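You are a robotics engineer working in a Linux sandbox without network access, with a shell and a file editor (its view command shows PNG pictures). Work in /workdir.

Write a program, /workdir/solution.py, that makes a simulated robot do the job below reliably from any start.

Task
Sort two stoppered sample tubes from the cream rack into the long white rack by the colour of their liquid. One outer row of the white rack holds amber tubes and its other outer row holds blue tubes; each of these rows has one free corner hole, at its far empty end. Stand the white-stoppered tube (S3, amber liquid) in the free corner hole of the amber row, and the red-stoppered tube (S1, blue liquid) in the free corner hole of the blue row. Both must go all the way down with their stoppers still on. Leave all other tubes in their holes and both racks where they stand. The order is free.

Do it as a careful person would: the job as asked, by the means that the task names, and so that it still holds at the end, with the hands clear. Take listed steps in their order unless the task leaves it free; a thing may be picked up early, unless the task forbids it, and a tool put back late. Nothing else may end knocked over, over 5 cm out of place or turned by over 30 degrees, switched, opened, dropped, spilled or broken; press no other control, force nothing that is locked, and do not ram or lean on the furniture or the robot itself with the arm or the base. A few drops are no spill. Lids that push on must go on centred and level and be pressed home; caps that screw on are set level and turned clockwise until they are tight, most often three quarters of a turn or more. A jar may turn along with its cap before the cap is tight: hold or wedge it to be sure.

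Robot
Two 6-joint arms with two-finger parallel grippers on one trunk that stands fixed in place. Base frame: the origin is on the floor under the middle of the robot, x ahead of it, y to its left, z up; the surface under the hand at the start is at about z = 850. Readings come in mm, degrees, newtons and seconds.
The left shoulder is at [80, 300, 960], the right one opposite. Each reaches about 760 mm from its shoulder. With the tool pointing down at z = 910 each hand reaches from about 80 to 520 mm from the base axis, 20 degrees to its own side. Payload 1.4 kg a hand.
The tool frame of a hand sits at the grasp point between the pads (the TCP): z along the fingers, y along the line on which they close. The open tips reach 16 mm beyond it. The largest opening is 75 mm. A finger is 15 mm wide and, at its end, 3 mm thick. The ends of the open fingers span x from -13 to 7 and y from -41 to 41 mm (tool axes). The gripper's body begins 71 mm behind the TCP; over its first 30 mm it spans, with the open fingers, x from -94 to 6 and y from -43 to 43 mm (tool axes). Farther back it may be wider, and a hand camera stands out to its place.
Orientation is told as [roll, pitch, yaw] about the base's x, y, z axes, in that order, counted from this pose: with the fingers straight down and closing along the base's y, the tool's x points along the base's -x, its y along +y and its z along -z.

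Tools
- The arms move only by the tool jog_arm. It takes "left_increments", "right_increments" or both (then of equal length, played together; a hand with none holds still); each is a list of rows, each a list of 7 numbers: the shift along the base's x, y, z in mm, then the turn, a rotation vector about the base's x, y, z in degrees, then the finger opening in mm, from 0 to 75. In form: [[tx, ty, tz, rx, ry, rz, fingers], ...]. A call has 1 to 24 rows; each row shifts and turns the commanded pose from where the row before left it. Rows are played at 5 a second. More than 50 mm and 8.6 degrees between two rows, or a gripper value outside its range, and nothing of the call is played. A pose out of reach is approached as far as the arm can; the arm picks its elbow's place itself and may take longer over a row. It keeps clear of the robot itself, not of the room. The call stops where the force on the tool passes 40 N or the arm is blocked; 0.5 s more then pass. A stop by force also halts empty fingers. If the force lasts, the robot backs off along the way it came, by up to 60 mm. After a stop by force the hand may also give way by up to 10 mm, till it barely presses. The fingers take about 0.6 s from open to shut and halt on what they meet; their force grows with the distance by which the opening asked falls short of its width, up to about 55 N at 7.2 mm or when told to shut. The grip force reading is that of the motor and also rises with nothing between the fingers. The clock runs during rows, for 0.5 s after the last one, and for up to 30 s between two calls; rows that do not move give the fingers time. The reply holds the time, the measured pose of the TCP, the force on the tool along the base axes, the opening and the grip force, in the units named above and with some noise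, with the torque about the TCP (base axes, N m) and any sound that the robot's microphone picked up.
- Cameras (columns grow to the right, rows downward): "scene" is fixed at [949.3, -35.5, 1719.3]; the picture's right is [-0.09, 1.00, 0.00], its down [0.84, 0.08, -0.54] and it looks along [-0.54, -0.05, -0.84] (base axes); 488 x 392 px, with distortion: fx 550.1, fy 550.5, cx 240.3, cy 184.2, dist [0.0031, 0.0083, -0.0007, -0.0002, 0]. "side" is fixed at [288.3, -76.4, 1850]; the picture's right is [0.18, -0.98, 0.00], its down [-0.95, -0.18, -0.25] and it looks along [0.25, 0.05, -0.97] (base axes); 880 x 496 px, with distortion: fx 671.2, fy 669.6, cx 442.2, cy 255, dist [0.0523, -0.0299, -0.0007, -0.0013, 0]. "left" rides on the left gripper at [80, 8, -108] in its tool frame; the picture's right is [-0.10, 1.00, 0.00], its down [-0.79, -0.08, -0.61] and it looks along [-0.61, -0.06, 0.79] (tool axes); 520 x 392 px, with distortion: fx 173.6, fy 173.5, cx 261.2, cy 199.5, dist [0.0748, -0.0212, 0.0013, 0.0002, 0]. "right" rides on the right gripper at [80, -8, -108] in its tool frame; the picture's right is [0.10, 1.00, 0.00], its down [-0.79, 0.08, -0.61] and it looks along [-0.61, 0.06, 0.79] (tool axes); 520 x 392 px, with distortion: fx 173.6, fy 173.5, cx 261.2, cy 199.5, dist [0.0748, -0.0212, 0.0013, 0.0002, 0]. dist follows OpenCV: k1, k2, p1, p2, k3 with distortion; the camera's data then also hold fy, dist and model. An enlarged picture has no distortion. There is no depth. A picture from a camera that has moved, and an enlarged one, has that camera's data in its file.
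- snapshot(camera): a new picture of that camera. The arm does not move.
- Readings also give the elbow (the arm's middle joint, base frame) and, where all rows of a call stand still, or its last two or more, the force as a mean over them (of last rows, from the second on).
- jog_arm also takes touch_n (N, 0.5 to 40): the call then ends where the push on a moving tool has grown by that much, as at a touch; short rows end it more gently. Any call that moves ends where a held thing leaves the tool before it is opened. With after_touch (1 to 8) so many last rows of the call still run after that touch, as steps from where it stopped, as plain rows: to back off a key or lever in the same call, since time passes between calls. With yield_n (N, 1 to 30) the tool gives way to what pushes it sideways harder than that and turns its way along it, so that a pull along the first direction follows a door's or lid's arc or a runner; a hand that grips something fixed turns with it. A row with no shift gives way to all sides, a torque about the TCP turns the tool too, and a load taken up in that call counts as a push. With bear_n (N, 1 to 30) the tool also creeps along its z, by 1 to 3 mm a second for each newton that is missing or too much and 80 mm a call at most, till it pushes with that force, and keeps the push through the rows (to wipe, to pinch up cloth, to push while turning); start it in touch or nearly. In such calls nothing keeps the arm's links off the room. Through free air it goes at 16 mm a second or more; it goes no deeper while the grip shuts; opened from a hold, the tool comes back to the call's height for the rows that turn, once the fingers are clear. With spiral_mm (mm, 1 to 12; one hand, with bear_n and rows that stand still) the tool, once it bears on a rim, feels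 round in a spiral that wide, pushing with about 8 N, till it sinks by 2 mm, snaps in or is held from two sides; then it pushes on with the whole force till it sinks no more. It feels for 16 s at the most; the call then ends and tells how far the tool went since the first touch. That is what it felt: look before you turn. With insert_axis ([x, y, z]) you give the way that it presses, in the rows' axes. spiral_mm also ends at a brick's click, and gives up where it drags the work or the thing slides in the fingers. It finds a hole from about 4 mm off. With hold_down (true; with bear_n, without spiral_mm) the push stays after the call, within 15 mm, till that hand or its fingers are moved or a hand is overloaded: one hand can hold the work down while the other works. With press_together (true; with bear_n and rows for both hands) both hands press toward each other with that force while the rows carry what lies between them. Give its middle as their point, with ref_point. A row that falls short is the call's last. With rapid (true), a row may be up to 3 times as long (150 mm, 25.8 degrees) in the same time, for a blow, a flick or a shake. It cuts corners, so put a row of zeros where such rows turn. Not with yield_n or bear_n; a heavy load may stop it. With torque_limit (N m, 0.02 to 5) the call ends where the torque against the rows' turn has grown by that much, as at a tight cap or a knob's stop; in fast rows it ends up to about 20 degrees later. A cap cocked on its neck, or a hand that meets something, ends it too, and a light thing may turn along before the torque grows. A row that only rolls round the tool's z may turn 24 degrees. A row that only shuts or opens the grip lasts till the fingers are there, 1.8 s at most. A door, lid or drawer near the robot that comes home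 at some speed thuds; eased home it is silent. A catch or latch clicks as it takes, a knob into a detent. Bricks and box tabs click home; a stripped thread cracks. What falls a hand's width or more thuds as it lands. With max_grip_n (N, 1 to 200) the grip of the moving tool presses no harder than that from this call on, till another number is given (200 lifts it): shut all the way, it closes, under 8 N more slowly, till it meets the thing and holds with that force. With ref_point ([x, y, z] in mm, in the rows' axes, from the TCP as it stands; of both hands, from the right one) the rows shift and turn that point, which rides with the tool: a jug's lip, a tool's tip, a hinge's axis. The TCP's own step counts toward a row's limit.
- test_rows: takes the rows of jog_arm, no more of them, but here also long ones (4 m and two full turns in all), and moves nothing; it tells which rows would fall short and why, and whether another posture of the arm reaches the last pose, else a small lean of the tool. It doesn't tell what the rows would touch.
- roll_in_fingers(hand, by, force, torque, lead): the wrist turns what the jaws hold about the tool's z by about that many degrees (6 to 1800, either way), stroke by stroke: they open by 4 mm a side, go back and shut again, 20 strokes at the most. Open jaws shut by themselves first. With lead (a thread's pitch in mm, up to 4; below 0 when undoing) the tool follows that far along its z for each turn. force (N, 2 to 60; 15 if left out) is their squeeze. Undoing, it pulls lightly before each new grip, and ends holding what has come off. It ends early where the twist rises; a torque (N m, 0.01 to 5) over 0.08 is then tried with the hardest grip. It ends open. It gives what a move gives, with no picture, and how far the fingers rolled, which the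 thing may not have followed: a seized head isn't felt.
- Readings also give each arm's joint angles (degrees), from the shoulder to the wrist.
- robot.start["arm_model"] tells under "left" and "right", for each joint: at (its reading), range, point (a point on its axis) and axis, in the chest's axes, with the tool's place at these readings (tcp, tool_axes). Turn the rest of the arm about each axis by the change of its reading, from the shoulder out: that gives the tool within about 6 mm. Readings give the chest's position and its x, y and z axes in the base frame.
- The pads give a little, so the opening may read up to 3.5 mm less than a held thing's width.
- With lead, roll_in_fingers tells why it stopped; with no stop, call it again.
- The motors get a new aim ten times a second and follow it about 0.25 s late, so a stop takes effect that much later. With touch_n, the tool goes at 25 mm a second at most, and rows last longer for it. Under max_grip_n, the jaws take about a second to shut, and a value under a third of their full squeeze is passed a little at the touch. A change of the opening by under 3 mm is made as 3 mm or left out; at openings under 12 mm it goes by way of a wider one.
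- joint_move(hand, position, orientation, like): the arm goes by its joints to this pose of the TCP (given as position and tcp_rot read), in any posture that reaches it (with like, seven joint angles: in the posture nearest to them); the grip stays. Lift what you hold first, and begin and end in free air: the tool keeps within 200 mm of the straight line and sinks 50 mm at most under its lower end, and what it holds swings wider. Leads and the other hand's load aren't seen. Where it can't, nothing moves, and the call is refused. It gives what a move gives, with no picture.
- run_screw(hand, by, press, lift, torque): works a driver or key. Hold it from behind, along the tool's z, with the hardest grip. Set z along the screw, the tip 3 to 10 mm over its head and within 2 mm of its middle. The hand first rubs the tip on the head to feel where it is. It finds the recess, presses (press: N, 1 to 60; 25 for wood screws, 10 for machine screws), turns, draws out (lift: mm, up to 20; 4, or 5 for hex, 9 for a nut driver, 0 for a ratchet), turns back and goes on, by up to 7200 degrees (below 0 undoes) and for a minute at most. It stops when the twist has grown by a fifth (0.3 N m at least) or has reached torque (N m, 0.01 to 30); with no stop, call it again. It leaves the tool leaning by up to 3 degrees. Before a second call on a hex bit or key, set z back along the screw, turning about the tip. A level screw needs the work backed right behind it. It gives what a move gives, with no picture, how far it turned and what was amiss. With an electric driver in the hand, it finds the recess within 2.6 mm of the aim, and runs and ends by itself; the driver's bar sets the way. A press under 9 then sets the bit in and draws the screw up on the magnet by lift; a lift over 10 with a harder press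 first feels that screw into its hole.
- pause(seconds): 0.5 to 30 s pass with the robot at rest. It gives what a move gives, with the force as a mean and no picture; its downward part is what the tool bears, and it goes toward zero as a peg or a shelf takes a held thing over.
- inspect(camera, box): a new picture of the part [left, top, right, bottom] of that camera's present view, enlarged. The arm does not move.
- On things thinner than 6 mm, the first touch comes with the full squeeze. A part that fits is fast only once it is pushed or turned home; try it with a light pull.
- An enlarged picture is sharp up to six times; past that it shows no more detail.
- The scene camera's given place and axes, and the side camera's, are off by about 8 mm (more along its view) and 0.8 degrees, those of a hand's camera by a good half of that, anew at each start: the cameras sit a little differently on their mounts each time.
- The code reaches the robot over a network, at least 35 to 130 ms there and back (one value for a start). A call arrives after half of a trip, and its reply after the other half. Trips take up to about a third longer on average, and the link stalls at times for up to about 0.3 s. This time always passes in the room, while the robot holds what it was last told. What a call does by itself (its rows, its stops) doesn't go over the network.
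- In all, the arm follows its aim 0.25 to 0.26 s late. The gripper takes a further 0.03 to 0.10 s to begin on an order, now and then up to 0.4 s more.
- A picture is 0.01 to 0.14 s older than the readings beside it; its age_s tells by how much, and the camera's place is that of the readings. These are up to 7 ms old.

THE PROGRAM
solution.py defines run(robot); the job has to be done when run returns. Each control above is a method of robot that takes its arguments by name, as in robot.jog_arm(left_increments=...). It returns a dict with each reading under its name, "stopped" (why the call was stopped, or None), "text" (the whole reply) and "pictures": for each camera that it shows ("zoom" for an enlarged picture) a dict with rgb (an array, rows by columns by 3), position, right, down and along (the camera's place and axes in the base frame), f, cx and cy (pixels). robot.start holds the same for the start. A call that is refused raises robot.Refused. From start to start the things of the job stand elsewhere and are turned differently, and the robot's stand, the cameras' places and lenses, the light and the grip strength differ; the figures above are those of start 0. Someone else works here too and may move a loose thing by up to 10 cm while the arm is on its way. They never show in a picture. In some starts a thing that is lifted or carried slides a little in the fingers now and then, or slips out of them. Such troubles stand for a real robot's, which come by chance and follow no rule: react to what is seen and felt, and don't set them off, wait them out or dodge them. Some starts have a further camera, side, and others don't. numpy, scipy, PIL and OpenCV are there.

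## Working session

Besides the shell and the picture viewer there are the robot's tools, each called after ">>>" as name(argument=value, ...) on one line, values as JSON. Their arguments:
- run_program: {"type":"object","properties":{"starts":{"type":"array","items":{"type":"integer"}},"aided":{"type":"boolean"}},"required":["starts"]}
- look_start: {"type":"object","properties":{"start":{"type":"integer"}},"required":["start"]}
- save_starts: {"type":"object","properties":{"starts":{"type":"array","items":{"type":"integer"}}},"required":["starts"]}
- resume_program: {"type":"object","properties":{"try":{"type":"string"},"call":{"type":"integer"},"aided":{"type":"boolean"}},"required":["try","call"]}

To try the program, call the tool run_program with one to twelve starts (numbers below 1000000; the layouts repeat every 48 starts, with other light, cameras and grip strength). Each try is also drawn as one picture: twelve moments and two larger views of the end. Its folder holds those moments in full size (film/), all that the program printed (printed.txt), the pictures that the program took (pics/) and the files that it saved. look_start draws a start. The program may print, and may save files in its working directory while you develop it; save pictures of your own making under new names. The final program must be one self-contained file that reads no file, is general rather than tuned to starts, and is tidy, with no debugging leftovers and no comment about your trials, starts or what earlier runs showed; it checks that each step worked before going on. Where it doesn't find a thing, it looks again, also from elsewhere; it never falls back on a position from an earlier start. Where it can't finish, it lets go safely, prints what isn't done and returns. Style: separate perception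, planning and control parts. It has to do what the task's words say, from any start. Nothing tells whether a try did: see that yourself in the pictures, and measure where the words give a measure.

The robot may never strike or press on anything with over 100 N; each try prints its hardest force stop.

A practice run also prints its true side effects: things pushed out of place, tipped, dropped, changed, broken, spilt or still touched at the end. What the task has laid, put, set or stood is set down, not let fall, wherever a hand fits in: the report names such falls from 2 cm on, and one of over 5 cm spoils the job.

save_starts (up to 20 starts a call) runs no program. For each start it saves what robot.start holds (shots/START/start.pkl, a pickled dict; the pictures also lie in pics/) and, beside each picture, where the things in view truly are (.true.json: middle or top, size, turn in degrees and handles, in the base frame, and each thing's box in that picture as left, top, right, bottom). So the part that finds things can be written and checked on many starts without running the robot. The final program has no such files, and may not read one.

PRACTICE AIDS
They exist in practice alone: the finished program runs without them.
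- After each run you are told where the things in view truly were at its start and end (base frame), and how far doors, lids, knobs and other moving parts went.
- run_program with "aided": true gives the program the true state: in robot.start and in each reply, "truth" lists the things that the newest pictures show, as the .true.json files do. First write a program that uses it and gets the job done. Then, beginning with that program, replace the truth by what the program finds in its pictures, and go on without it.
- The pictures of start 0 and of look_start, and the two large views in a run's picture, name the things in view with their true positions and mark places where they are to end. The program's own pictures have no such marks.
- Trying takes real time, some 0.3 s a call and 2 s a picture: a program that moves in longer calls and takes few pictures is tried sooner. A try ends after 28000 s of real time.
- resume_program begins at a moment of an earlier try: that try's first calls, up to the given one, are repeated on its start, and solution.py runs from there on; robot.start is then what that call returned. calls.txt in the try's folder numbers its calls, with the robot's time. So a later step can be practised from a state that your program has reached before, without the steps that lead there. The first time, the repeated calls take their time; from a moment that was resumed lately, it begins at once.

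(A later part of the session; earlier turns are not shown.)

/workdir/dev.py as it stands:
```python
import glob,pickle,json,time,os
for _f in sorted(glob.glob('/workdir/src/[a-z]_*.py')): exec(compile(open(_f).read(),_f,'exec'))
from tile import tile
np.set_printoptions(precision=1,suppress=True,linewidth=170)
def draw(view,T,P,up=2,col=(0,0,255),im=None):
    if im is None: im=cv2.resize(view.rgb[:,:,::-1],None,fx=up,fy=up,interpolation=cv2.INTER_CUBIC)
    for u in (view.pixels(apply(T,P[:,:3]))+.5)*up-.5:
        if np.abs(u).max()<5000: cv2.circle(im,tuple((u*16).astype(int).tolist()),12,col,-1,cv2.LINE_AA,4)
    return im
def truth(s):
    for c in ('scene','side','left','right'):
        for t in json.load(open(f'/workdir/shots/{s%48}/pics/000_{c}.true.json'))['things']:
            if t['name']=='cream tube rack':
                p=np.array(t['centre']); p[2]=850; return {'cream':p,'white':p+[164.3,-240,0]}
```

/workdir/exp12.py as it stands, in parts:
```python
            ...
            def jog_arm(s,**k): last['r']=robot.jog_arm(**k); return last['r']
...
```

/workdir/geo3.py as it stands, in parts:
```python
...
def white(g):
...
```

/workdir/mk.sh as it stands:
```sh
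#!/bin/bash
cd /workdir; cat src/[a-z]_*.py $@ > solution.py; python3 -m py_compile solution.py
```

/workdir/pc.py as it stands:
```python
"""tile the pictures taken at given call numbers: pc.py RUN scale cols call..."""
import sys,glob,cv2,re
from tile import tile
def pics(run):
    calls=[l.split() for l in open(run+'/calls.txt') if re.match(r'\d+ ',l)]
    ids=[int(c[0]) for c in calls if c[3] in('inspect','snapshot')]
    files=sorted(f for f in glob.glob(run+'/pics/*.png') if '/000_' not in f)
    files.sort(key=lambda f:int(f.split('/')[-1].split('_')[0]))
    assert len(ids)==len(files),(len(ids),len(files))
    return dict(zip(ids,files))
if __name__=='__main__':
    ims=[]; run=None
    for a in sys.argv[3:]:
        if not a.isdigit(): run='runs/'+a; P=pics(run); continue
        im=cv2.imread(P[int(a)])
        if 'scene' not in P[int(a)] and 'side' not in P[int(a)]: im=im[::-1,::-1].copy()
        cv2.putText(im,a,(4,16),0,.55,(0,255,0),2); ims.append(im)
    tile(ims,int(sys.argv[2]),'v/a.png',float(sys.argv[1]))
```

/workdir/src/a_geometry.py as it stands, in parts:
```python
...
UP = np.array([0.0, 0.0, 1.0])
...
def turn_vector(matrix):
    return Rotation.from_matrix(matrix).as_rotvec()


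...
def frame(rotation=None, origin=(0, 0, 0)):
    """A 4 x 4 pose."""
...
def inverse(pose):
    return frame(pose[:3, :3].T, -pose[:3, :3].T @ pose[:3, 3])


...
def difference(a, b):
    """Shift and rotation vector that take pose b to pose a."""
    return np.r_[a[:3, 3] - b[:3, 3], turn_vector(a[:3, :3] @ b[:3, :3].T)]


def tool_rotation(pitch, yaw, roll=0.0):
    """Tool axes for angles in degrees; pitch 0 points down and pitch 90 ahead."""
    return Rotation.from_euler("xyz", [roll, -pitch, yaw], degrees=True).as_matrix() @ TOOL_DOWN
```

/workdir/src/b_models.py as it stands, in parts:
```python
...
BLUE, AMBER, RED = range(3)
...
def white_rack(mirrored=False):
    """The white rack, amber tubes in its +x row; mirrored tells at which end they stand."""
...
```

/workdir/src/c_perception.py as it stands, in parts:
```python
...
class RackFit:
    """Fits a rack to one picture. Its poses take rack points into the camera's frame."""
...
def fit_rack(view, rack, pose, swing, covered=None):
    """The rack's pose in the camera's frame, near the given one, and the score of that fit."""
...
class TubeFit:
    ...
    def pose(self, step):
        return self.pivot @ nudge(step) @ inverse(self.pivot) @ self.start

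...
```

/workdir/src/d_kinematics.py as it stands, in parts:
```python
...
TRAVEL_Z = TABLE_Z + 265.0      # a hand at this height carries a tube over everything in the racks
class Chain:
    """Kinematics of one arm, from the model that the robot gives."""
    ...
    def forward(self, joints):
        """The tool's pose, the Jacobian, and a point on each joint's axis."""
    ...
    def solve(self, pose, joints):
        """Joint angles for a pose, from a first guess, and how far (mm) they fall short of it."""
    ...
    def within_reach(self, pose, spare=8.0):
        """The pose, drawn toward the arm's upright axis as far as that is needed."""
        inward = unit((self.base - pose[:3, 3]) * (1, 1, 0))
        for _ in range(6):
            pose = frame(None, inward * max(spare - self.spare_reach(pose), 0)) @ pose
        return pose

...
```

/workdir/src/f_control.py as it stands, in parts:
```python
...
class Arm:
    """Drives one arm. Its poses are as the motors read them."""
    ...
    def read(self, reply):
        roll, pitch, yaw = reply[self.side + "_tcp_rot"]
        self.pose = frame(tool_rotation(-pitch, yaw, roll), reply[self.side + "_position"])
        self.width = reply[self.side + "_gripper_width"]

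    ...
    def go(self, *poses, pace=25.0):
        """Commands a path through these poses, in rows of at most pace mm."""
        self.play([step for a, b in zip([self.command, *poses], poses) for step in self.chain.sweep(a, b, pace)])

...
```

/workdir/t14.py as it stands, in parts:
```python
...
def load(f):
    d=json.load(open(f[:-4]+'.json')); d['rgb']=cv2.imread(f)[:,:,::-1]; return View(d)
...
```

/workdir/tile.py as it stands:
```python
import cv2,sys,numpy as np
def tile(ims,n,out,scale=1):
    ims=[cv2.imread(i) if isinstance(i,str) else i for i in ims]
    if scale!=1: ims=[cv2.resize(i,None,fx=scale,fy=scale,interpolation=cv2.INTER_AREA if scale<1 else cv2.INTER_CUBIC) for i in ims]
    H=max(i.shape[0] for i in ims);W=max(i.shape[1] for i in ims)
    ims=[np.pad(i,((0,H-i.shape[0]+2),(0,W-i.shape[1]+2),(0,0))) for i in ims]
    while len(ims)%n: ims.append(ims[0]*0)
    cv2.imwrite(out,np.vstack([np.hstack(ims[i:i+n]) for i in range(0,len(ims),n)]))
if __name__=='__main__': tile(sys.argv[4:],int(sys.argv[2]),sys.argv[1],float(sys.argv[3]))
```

View /workdir/v/a.png

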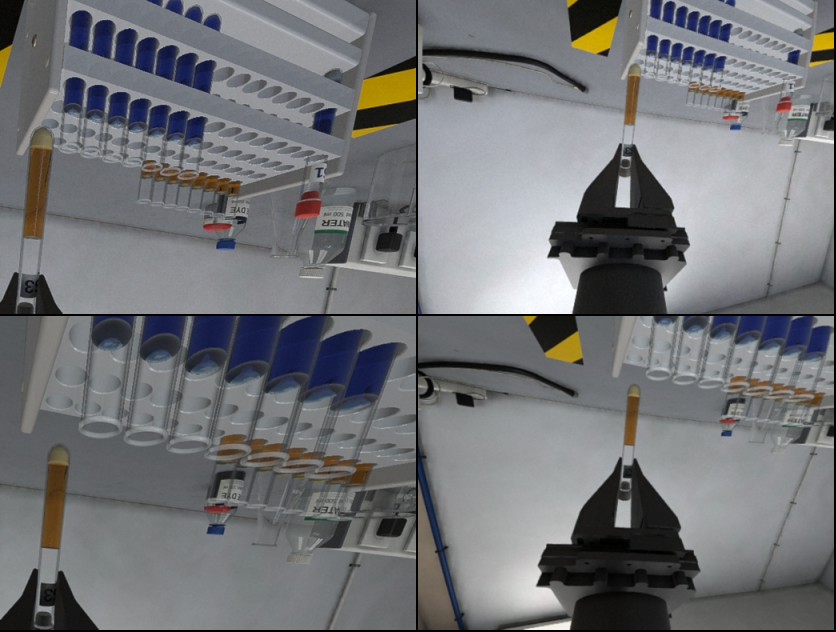

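```bash
cd /workdir; grep -E "^\[(19[0-9]|20[0-4])\] r white" runs/032_start1/log.txt runs/032_start12/log.txt | cut -c1-250; cat > t40.py <<'E'
from t14 import *
P=pics('runs/032_start1'); white=white_rack(); white.tubes[white.goals[BLUE]]=148
place=frame(None,truth(1)['white'])
v=load(P[211]); p0=inverse(v.pose)@place
ims=[]
for sw in (0.12,0.2):
    p,s=fit_rack(v,white,p0,sw); print(sw,s,(v.pose@p)[:3,3]-place[:3,3],np.degrees(turn_vector((v.pose@p)[:3,:3])))
for c in (210,212):
    z=load(P[c]); q,s=fit_rack(z,white,p,0.02); print(c,s,(z.pose@q)[:3,3]-place[:3,3],np.degrees(turn_vector((z.pose@q)[:3,:3])), z.f, z.centre)
    f=RackFit(z,white,q); ims.append(draw(z,q,f.edges,1)[::-1,::-1].copy())
tile(ims,2,'v/a.png')
E
python3 t40.py
```

```text
runs/032_start1/log.txt:[201] r white [0.43, 0.92] tip [-95.4 -417.2 106.7] lean [35.5 4.2] lead [-1.9 -1.3 3.8] w 11.6 spare 27 place [733.7 -50.1 856.5] tilt [1.1 3.2 0.]
runs/032_start12/log.txt:[197] r white [0.55, 0.72] tip [-30.5 -423.7 124.3] lean [29.9 7.5] lead [3.3 -0.8 -7.8] w 11.3 spare 9 place [663.6 -9.2 846.4] tilt [-0.9 -1.7 0.]
0.12 0.7231389536831474 [30.8  4.6 28.4] [-0.6 -4.6 -0.4]
0.2 0.7231389536831474 [30.8  4.6 28.4] [-0.6 -4.6 -0.4]
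210 0.938370525130607 [32.4  4.8 35.7] [-0.5 -5.2 -0.5] 328.0 [ 35.  378.8]
212 0.27079962317465756 [23.9  2.5 28.1] [-2.  -2.5 -1.7] 365.6 [ 34.  409.3]
```

```bash
cd /workdir; grep -E "TEXT|STOPPED" runs/03*/log.txt | cut -c1-220 | head -12; awk -F'[][]' '$2>=209 && $2<=262' runs/032_start1/log.txt | grep -vE "search|models" | cut -c1-190 | head -20
```

```text
runs/032_start1/log.txt:[305] TEXT right hand out of reach, approached as far as the arm can: row 5 (row 5: the arm is stretched; short by 4.0 mm and 0.0 degrees)
runs/032_start1/log.txt:[335] TEXT right hand out of reach, approached as far as the arm can: row 8 (row 8: the arm is stretched; short by 5.0 mm and 0.0 degrees)
[212] TROUBLE the right camera doesn't see the white rack where it should be [0.26, 0.72, 0.25]
[222] r white [0.47, 0.93] tip [-296.2 -61. 60.3] lean [35. 6.1] lead [-0.9 0.9 7.] w 11.6 spare 27 place [733.1 -47.3 857.3] tilt [1.2 3.2 0.]
[226] l white [0.76, 1.04] grip pt [-324.6 -3.2 253.7] pitch 52.7 lead [1.1 -0.6 -2.] w 25.5 spare 16 place [735.8 -45.3 849.3] tilt [0.5 -0. 0.]
[226] >> place
[227]  tube 0.81 0.45 moved tip [0.9 0.1 0.1] top [0.2 -0.1 0.1]
[229]  tube 0.75 0.57 moved tip [-0.9 0. -0.1] top [-0.3 0.1 -0.1]
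[229] >> align
[233] TROUBLE the right camera doesn't see the white rack where it should be [0.29, 0.74, 0.27]
[243] r white [0.47, 0.93] tip [-296.5 -60.6 64.7] lean [34.8 6.2] lead [-0.2 1.3 3.2] w 11.6 spare 26 place [733.6 -48.8 856.5] tilt [1.2 3.2 0.]
[247] l white [0.76, 1.04] grip pt [-324.9 -3. 253.5] pitch 52.6 lead [1.5 -0.9 -1.5] w 25.5 spare 16 place [735.4 -45.3 848.9] tilt [0.4 -0. 0.]
[247] >> place
[248]  tube 0.83 0.47 moved tip [0.9 -0.1 0.1] top [0.2 -0.2 0.1]
[250]  tube 0.78 0.58 moved tip [-0.7 0. -0.2] top [-0.4 0.1 -0.2]
[250] >> align
[252] r white [0.94] tip [-91.4 -22.2 43.2] lean [12.8 3.] lead [0.1 0.8 -1.1] w 11.6 spare -0 
[257] r white [0.35, 0.51, 0.77] tip [-16.9 -4.4 47.4] lean [-1.6 0.1] lead [1.9 0.8 0.4] w 11.6 spare 12 
[257] << align None
[257] >> lower
[257] >> hover
[260] r [0.76] tip [-17. -4.4 47.5] lean [-1.6 0.1] lead [1.9 0.8 0.4] w 11.6 spare 12
```

```bash
cd /workdir; awk -F'[][]' '$2>=262 && $2<=345' runs/032_start1/log.txt | grep -vE "search|models|\] M " | cut -c1-150 | head -42; sed -n 300,310p runs/032_start1/calls.txt
```

```text
[263] r [0.73] tip [-6.1 -1.8 48.9] lean [-1.3 0.3] lead [2.7 0.3 -5.3] w 11.6 spare 1
[266] r white [0.13, 0.73] tip [-7.2 -0.5 41.8] lean [-0.7 0.1] lead [1.4 -0.6 -4.3] w 11.6 spare -4 
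[266] r None tip [-7.2 -0.5 41.8] lean [-0.7 0.1] lead [1.4 -0.6 -4.3] w 11.6 spare -4
[269] r white [0.13, 0.84] tip [-7.6 -0.5 28.] lean [0.3 0.2] lead [4.8 0.4 2.7] w 11.6 spare -8 
[269] r None tip [-7.6 -0.5 28.] lean [0.3 0.2] lead [4.8 0.4 2.7] w 11.6 spare -8
[271] r [0.84] tip [-1.2 0.8 23.9] lean [-0.2 0.1] lead [5.4 -0.2 4.5] w 11.6 spare -10
[274] r white [0.08, 0.81] tip [-2.2 0.5 29.1] lean [-0.6 0.] lead [7.7 -0.2 -5.7] w 11.6 spare -10 
[274] r None tip [-2.2 0.5 29.1] lean [-0.6 0.] lead [7.7 -0.2 -5.7] w 11.6 spare -10
[276] r [0.81] tip [-0.4 0.5 25.6] lean [-0.9 -0.] lead [7.1 -0.7 -5.3] w 11.6 spare -11
[278] r [0.85] tip [-0.8 0.3 10.9] lean [0.4 0.1] lead [6.7 -1.3 5.1] w 11.6 spare -11
[281] r [0.85] tip [-0.8 0.3 10.9] lean [0.4 0.1] lead [6.7 -1.3 5.1] w 11.6 spare -11
[282]  tube 0.64 0.68 moved tip [0.3 0.3 0.] top [0.2 0.2 0.]
[284] r [0.86] tip [-0.2 -0.4 14.8] lean [-0.1 -0.] lead [6.2 -0.7 -1.9] w 11.6 spare -9
[286] r [0.55] tip [-2.2 -1.4 -0.7] lean [1.5 0.3] lead [4.6 -0.7 11.1] w 11.6 spare -8
[290] r white [0.79, 0.84] tip [2.3 -0.2 -1.8] lean [1.3 0.2] lead [4.6 -0.7 11.1] w 11.6 spare -8 
[290] r None tip [2.3 -0.2 -1.8] lean [1.3 0.2] lead [4.6 -0.7 11.1] w 11.6 spare -8
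[291]  tube 0.53 0.67 moved tip [3.1 2.6 -1.2] top [2.8 2.2 -1.2]
[291] << hover [5.8 -2.1 2.3]
[293] r [0.48] tip [3.8 -0.6 1.] lean [-0.4 0.5] lead [3.1 0. 10.1] w 11.6 spare -5
[295] r [0.47] tip [3.9 -0.6 1.] lean [-0.9 0.4] lead [5.3 0.8 8.1] w 11.6 spare -6
[297] r [0.59] tip [3.9 -0.9 1.1] lean [-0.2 0.1] lead [4.7 0.4 5.4] w 11.6 spare -5
[299] r [0.59] tip [5.6 -0.4 0.9] lean [-0.4 -0.1] lead [3.9 0.3 3.2] w 11.6 spare -4
[301] r [0.57] tip [6.7 -0.3 0.6] lean [-0.7 -0.1] lead [3.5 0.6 0.7] w 11.6 spare -3
[304] r white [0.22, 0.81] tip [4.6 -0.1 15.4] lean [-0.7 -0.3] lead [5.5 1.2 -5.9] w 11.6 spare -8 
[304] r None tip [4.6 -0.1 15.4] lean [-0.7 -0.3] lead [5.5 1.2 -5.9] w 11.6 spare -8
[304] << lower False
[304] >> draw_out
[304] << draw_out None
[305] TEXT right hand out of reach, approached as far as the arm can: row 5 (row 5: the arm is stretched; short by 4.0 mm and 0.0 degrees)
[306] r [0.84] tip [-0.2 -1. 23.2] lean [-0.9 -0.3] lead [0. 0. 0.] w 11.6 spare -3
[306] >> lower
[306] >> hover
[309] r [0.83] tip [-0.2 -1. 23.3] lean [-0.9 -0.3] lead [0. 0. 0.] w 11.6 spare -3
[310]  tube 0.54 0.73 moved tip [0. 0.1 0.3] top [0.4 0.4 0.3]
[312] r [0.83] tip [0.1 -1. 22.] lean [-0.1 -0.2] lead [1.7 1.3 -1.] w 11.6 spare -3
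[314] r [0.83] tip [0.9 -0.9 2.7] lean [1.5 0.] lead [-0.1 0.6 13.7] w 11.6 spare -2
[317] r [0.82] tip [0.8 -1.1 2.7] lean [1.5 0.1] lead [-0.1 0.6 13.7] w 11.6 spare -2
[318]  tube 0.55 0.68 moved tip [0.1 -0.1 -0.] top [-0. -0. -0.]
[321] r [0.82] tip [1. -1.1 2.7] lean [1.4 0.1] lead [-0.1 0.6 13.7] w 11.6 spare -2
[322]  tube 0.55 0.67 moved tip [0.2 0.1 0.1] top [0.1 -0. 0.1]
[322] << hover [1. 0.8 6.3]
[324] r [0.48] tip [0.8 -1.2 0.4] lean [0.3 0.5] lead [-1. 1. 14.7] w 11.6 spare 3
300 295.1 s jog_arm
301 295.1 s inspect
302 299.4 s jog_arm
303 299.5 s inspect
304 299.6 s inspect
305 301.3 s jog_arm
306 301.3 s inspect
307 301.4 s inspect
308 301.5 s inspect
309 301.6 s inspect
310 301.7 s inspect
```

```bash
cd /workdir; python3 - <<'E'
import pickle,numpy as np
np.set_printoptions(precision=2,suppress=True,linewidth=200)
for s in (0,1):
    d=pickle.load(open(f'shots/{s}/start.pkl','rb')); m=d['arm_model']['right']
    print(d['right_position'],d['right_tcp_rot'],d['left_position'],d['chest position'])
    if s<2:
        for k in m: print(k,m[k])
E
cat > fr.py <<'E'

import pickle
def run(robot):
    a=Arm(robot,'right'); data={}; c=a.chain
    a.go(frame(None,30*UP)@a.command, frame(tool_rotation(25,0),a.command[:3,3]+140*UP))
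    a.go(frame(tool_rotation(70,0),a.chain.base+(470,0,TRAVEL_Z+10)))
    for spare,k in ((15,dict(yield_n=30)),(110,dict(yield_n=30)),(15,{})):
        a.go(c.within_reach(frame(tool_rotation(76,8),c.base+(900,0,1110)),spare)); out=data[spare,len(k)]=[]
        r=robot.jog_arm(right_increments=[[0,0,0,0,0,0,75]]); a.read(r)
        total=np.zeros(6)
        for s in [1]*7+[-1]*14+[1]*14+[-1]*14+[1]*7:
            q=np.radians(r['right_joint angles'])[c.used]
            dq=s*np.radians([.08,.25,.25,.15,.15,.15])
            target=c.pose(q+dq)@inverse(c.pose(q))@a.command
            step=difference(target,a.command)/3
            r=robot.jog_arm(right_increments=[[*map(float,step[:3]),*map(float,np.degrees(step[3:])),75]]*3,**k)
            a.read(r); a.command=target; total=total+dq
            out.append((total,a.pose,np.radians(r['right_joint angles'])[c.used],a.command,r['time_s']))
            if r['stopped'] or 'short' in r['text']: print(spare,r['text'][:100])
        data['text']=r['text']
    data['chain']=c.__dict__
    pickle.dump(data,open('fr.pkl','wb'))
E
./mk.sh fr.py
```

```text
[393.5, -299.9, 884.2] [-0.5, 0.8, 0.5] [396.8, 300.0, 885.6] [0.0, -0.1, 959.9]
at [0.25, 26.86, 0.0, 93.41, 60.57, 90.46, -0.27]
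range [[-148.0, 173.0], [-88.0, 118.0], [0.0, 0.0], [2.0, 175.0], [-88.0, 88.0], [2.0, 178.0], [-118.0, 118.0]]
point [[60.0, -300.0, -40.9], [80.0, -299.9, 0.0], [80.0, -299.9, 0.0], [199.3, -299.4, 235.5], [441.1, -298.3, 163.8], [479.5, -298.2, 89.3], [439.5, -298.6, 54.6]]
axis [[0.0, 0.0, 1.0], [-0.0044, 1.0, 0.0], [0.0, 0.0, 0.0], [-0.0044, 1.0, 0.0], [-0.0044, 1.0, 0.0], [-0.9999, -0.0044, 0.0146], [-0.0145, -0.0081, -0.9999]]
slides [False, False, False, False, False, False, False]
tcp [393.6, -300.1, -75.8]
tool_axes [[-0.9999, -0.0091, 0.0146], [-0.0092, 0.9999, -0.008], [-0.0145, -0.0081, -0.9999]]
[398.3, -300.6, 884.6] [0.5, -0.3, 0.1] [397.5, 298.6, 885.7] [0.1, -0.0, 960.0]
at [-0.27, 26.79, 0.0, 93.23, 59.72, 89.53, -0.38]
range [[-148.0, 173.0], [-88.0, 118.0], [0.0, 0.0], [2.0, 175.0], [-88.0, 88.0], [2.0, 178.0], [-118.0, 118.0]]
point [[60.0, -300.0, -40.9], [80.0, -300.1, 0.0], [80.0, -300.1, 0.0], [199.0, -300.6, 235.7], [441.2, -301.7, 165.0], [481.0, -301.9, 91.2], [441.6, -301.5, 55.7]]
axis [[0.0, 0.0, 1.0], [0.0046, 1.0, 0.0], [0.0, 0.0, 0.0], [0.0046, 1.0, 0.0], [0.0046, 1.0, 0.0], [-1.0, 0.0046, -0.0045], [0.0046, 0.0081, -1.0]]
slides [False, False, False, False, False, False, False]
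tcp [398.2, -300.5, -75.5]
tool_axes [[-1.0, -0.002, -0.0046], [-0.0021, 1.0, 0.0081], [0.0046, 0.0081, -1.0]]
```

>>> run_program(starts=[1,2,3])

```text
start 1: the program ran to its end; ended at 210 s after 176 calls; force stops 0; side effects: none; picture: runs/036_start1/film.png
truly, at the start (base frame, mm): sample tube middle [559.0, 204.0, 905.0], turned -90.0 degrees; white rack back row hole 15 top [769.0, -156.0, 887.0], turned -90.0 degrees; sample tube middle [559.0, 256.0, 905.0], turned -90.0 degrees; white rack front row hole 1 top [703.0, 56.0, 887.0], turned -90.0 degrees; tube stopper middle [559.0, 256.0, 957.0], turned -90.0 degrees; glass test tube middle [584.0, 229.0, 905.0], turned -90.0 degrees; tube stopper middle [559.0, 204.0, 957.0], turned -90.0 degrees; cream tube rack middle [572.0, 190.0, 881.0], turned -90.0 degrees; glass test tube middle [584.0, 178.0, 905.0], turned -90.0 degrees; blank tube middle [559.0, 126.0, 905.0], turned -90.0 degrees; glass test tube middle [705.0, -156.0, 937.0], turned -90.0 degrees; glass test tube middle [705.0, -141.0, 937.0], turned -90.0 degrees; vortex mixer speed dial middle [578.0, 598.0, 883.0], turned to 0.0 degrees (shut 0.0, open 140.0); glass test tube middle [705.0, -126.0, 937.0], turned -90.0 degrees; glass test tube middle [705.0, -111.0, 937.0], turned -90.0 degrees; glass test tube middle [704.0, -95.0, 937.0], turned -90.0 degrees
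truly, at the end (base frame, mm): sample tube middle [559.0, 204.0, 905.0], turned -90.0 degrees; white rack back row hole 15 top [769.0, -156.0, 887.0], turned -90.0 degrees; sample tube middle [559.0, 256.0, 905.0], turned -90.0 degrees; white rack front row hole 1 top [703.0, 56.0, 887.0], turned -90.0 degrees; tube stopper middle [559.0, 256.0, 957.0], turned -90.0 degrees; glass test tube middle [584.0, 229.0, 905.0], turned -90.0 degrees; tube stopper middle [559.0, 204.0, 957.0], turned -90.0 degrees; cream tube rack middle [572.0, 190.0, 881.0], turned -90.0 degrees; glass test tube middle [584.0, 178.0, 905.0], turned -90.0 degrees; glass test tube middle [705.0, -156.0, 937.0], turned -90.0 degrees; glass test tube middle [705.0, -141.0, 937.0], turned -90.0 degrees; blank tube middle [559.0, 126.0, 905.0], turned -90.0 degrees; glass test tube middle [705.0, -126.0, 937.0], turned -90.0 degrees; glass test tube middle [705.0, -111.0, 937.0], turned -90.0 degrees; glass test tube middle [704.0, -95.0, 937.0], turned -90.0 degrees; glass test tube middle [704.0, -80.0, 937.0], turned -90.0 degrees
truly, parts that move: vortex mixer speed dial turns from 0 (shut) to 140 (open) degrees: 0 at the start, 0 to 0 on the way, 0 at the end

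start 2: the program ran to its end; ended at 208 s after 176 calls; force stops 0; side effects: none; picture: runs/036_start2/film.png
truly, at the start (base frame, mm): sample tube middle [437.0, 247.0, 905.0], turned -90.0 degrees; white rack back row hole 15 top [647.0, -114.0, 887.0], turned -90.0 degrees; sample tube middle [437.0, 299.0, 905.0], turned -90.0 degrees; white rack front row hole 1 top [581.0, 98.0, 887.0], turned -90.0 degrees; tube stopper middle [437.0, 299.0, 957.0], turned -90.0 degrees; tube stopper middle [437.0, 247.0, 957.0], turned -90.0 degrees; glass test tube middle [462.0, 272.0, 905.0], turned -90.0 degrees; cream tube rack middle [450.0, 233.0, 881.0], turned -90.0 degrees; glass test tube middle [462.0, 221.0, 905.0], turned -90.0 degrees; blank tube middle [437.0, 169.0, 905.0], turned -90.0 degrees; glass test tube middle [583.0, -114.0, 937.0], turned -90.0 degrees; glass test tube middle [583.0, -99.0, 937.0], turned -90.0 degrees; glass test tube middle [583.0, -84.0, 937.0], turned -90.0 degrees; glass test tube middle [583.0, -69.0, 937.0], turned -90.0 degrees; glass test tube middle [582.0, -53.0, 937.0], turned -90.0 degrees; glass test tube middle [582.0, -38.0, 937.0], turned -90.0 degrees
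truly, at the end (base frame, mm): sample tube middle [437.0, 247.0, 905.0], turned -90.0 degrees; white rack back row hole 15 top [647.0, -114.0, 887.0], turned -90.0 degrees; sample tube middle [437.0, 299.0, 905.0], turned -90.0 degrees; white rack front row hole 1 top [581.0, 98.0, 887.0], turned -90.0 degrees; tube stopper middle [437.0, 299.0, 957.0], turned -90.0 degrees; tube stopper middle [437.0, 247.0, 957.0], turned -90.0 degrees; glass test tube middle [462.0, 272.0, 905.0], turned -90.0 degrees; cream tube rack middle [450.0, 233.0, 881.0], turned -90.0 degrees; glass test tube middle [462.0, 221.0, 905.0], turned -90.0 degrees; blank tube middle [437.0, 169.0, 905.0], turned -90.0 degrees; glass test tube middle [583.0, -114.0, 937.0], turned -90.0 degrees; glass test tube middle [583.0, -99.0, 937.0], turned -90.0 degrees; glass test tube middle [583.0, -84.0, 937.0], turned -90.0 degrees; glass test tube middle [583.0, -69.0, 937.0], turned -90.0 degrees; glass test tube middle [582.0, -53.0, 937.0], turned -90.0 degrees; glass test tube middle [582.0, -38.0, 937.0], turned -90.0 degrees

start 3: the program ran to its end; ended at 213 s after 176 calls; force stops 0; side effects: none; picture: runs/036_start3/film.png
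truly, at the start (base frame, mm): sample tube middle [533.0, 204.0, 905.0], turned -90.0 degrees; white rack back row hole 15 top [743.0, -156.0, 887.0], turned -90.0 degrees; sample tube middle [533.0, 256.0, 905.0], turned -90.0 degrees; white rack front row hole 1 top [677.0, 56.0, 887.0], turned -90.0 degrees; tube stopper middle [533.0, 256.0, 957.0], turned -90.0 degrees; glass test tube middle [558.0, 229.0, 905.0], turned -90.0 degrees; tube stopper middle [533.0, 204.0, 957.0], turned -90.0 degrees; cream tube rack middle [546.0, 190.0, 881.0], turned -90.0 degrees; glass test tube middle [558.0, 178.0, 905.0], turned -90.0 degrees; blank tube middle [533.0, 126.0, 905.0], turned -90.0 degrees; glass test tube middle [679.0, -156.0, 937.0], turned -90.0 degrees; glass test tube middle [679.0, -141.0, 937.0], turned -90.0 degrees; glass test tube middle [679.0, -126.0, 937.0], turned -90.0 degrees; glass test tube middle [679.0, -111.0, 937.0], turned -90.0 degrees; vortex mixer speed dial middle [578.0, 598.0, 883.0], turned to 0.0 degrees (shut 0.0, open 140.0); glass test tube middle [678.0, -95.0, 937.0], turned -90.0 degrees
truly, at the end (base frame, mm): sample tube middle [533.0, 204.0, 905.0], turned -90.0 degrees; white rack back row hole 15 top [743.0, -156.0, 887.0], turned -90.0 degrees; sample tube middle [533.0, 256.0, 905.0], turned -90.0 degrees; white rack front row hole 1 top [677.0, 56.0, 887.0], turned -90.0 degrees; tube stopper middle [533.0, 256.0, 957.0], turned -90.0 degrees; glass test tube middle [558.0, 229.0, 905.0], turned -90.0 degrees; tube stopper middle [533.0, 204.0, 957.0], turned -90.0 degrees; cream tube rack middle [546.0, 190.0, 881.0], turned -90.0 degrees; glass test tube middle [558.0, 178.0, 905.0], turned -90.0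 degrees; glass test tube middle [679.0, -156.0, 937.0], turned -90.0 degrees; blank tube middle [533.0, 126.0, 905.0], turned -90.0 degrees; glass test tube middle [679.0, -141.0, 937.0], turned -90.0 degrees; glass test tube middle [679.0, -126.0, 937.0], turned -90.0 degrees; glass test tube middle [679.0, -111.0, 937.0], turned -90.0 degrees; glass test tube middle [678.0, -95.0, 937.0], turned -90.0 degrees; glass test tube middle [678.0, -80.0, 937.0], turned -90.0 degrees
truly, parts that move: vortex mixer speed dial turns from 0 (shut) to 140 (open) degrees: 0 at the start, 0 to 0 on the way, 0 at the end
```

```bash
cd /workdir; cat > t41.py <<'E'
from dev import *
np.set_printoptions(precision=2,suppress=True,linewidth=200)
for s in (1,2,3):
    D=pickle.load(open(f'runs/036_start{s}/fr.pkl','rb')); c=Chain.__new__(Chain); c.__dict__=D['chain']
    for key in [k for k in D if isinstance(k,tuple)]:
        o=D[key]; cmd=np.degrees([x[0] for x in o]); qr=np.degrees([x[2] for x in o])
        err=np.array([difference(x[1],c.pose(x[2]))[:3] for x in o])
        # joint motion from pose increments
        q=[np.zeros(6)]
        for a,b in zip(o,o[1:]):
            J=c.forward((a[2]+b[2])/2)[1]; q.append(q[-1]+np.degrees(np.linalg.solve(J,difference(b[1],a[1]))))
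        q=np.array(q); 
        lead=cmd-(qr-qr[0]); lead2=cmd-q
        up=[5,6,33,34,32]; dn=[19,20,18,47,48,46]
        print(s,key,'elbow',qr[0,2].round(),'fkerr',err.mean(0),'width',lead[up].mean(0)-lead[dn].mean(0),'|',lead2[up].mean(0)-lead2[dn].mean(0),'dt',round(o[5][4]-o[4][4],1))
        if s==1 and key==(15,1):
            for j in range(6): print('  ',j,(100*(lead[7:49,j]-lead[7:49,j].mean())).round().astype(int).tolist())
E
python3 t41.py
```

```text
1 (15, 1) elbow 45.0 fkerr [-0.17 -0.04  0.03] width [0.44 1.6  0.02 0.35 0.52 0.5 ] | [ 0.44  1.68 -0.14  0.44  0.49  0.52] dt 1.3
   0 [3, 5, -3, -1, -9, -17, -15, -23, -31, -19, -27, -5, -13, -21, -13, -15, 3, 1, -1, 7, 15, 13, 21, 29, 37, 25, 33, 31, 23, 25, 17, 19, 11, 13, -5, -3, -1, -9, -17, -25, -33, -21]
   1 [46, 21, 6, -19, -34, -59, -64, -79, -64, -79, -94, -99, -84, -89, -24, -9, 16, 51, 56, 81, 96, 111, 106, 91, 106, 101, 106, 101, 76, 51, 36, 11, -14, -39, -54, -69, -84, -69, -64, -29, -44, -19]
   2 [23, 8, 43, 8, 13, 38, -7, 28, -17, 48, 53, 28, 33, 28, -27, -2, -37, 28, -77, -32, -27, -12, -7, -22, -7, -12, 13, -2, -7, -32, 3, 48, 33, 38, 3, -22, 23, -12, -17, -52, -47, -72]
   3 [3, -2, -7, 28, -27, -32, -7, -52, 13, -52, -57, -62, -37, -22, 13, 8, 23, -42, 53, 38, 43, 28, 43, 28, 53, 18, 23, 18, 23, -2, -27, -22, -7, -52, -27, 8, -27, 28, -17, 58, 3, 28]
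   4 [-4, -9, -34, -9, -14, -9, -24, -39, -54, -29, -44, 1, -14, -29, -14, 1, 16, 31, 16, 31, 26, 31, 26, 41, 56, 21, 36, 51, 36, 21, 6, 11, 6, 1, -24, -19, -4, -19, -4, -29, -44, -9]
   5 [9, 4, -11, -26, -31, -26, -31, -26, -31, -16, -21, -16, -11, -16, 9, 24, 19, 34, 49, 24, 19, 24, 19, 14, 29, 24, 39, 44, 29, 14, 9, 4, -1, -16, -21, -6, -21, -26, -11, -26, -21, -16]
1 (110, 1) elbow 91.0 fkerr [-0.12 -0.09  0.1 ] width [ 0.58  1.58 -0.02  0.9   0.65  0.49] | [0.53 1.54 0.03 0.83 0.61 0.5 ] dt 1.2
1 (15, 0) elbow 45.0 fkerr [-0.18  0.02  0.11] width [ 0.47  1.64 -0.08  0.29  0.6   0.64] | [ 0.5   1.64 -0.03  0.27  0.61  0.65] dt 1.2
2 (15, 1) elbow 45.0 fkerr [-0.2   0.07 -0.06] width [ 0.43  1.68 -0.04  0.54  0.57  0.4 ] | [ 0.41  1.66 -0.02  0.53  0.56  0.41] dt 1.1
2 (110, 1) elbow 91.0 fkerr [-0.16  0.03  0.1 ] width [0.32 1.35 0.94 0.13 0.45 0.47] | [0.33 1.33 1.01 0.1  0.43 0.41] dt 1.2
2 (15, 0) elbow 45.0 fkerr [-0.18 -0.   -0.02] width [0.41 1.35 0.55 0.09 0.62 0.55] | [0.39 1.36 0.52 0.14 0.57 0.55] dt 1.1
3 (15, 1) elbow 46.0 fkerr [-0.05 -0.08 -0.08] width [0.35 1.53 0.13 0.43 0.49 0.6 ] | [0.38 1.43 0.28 0.24 0.51 0.57] dt 1.2
3 (110, 1) elbow 91.0 fkerr [-0.02  0.03 -0.01] width [0.4  1.56 0.3  0.59 0.59 0.62] | [0.4  1.52 0.29 0.57 0.61 0.63] dt 1.2
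3 (15, 0) elbow 44.0 fkerr [-0.02 -0.08 -0.03] width [ 0.46  1.59 -0.51  0.48  0.51  0.61] | [ 0.45  1.59 -0.56  0.5   0.47  0.6 ] dt 1.2
```

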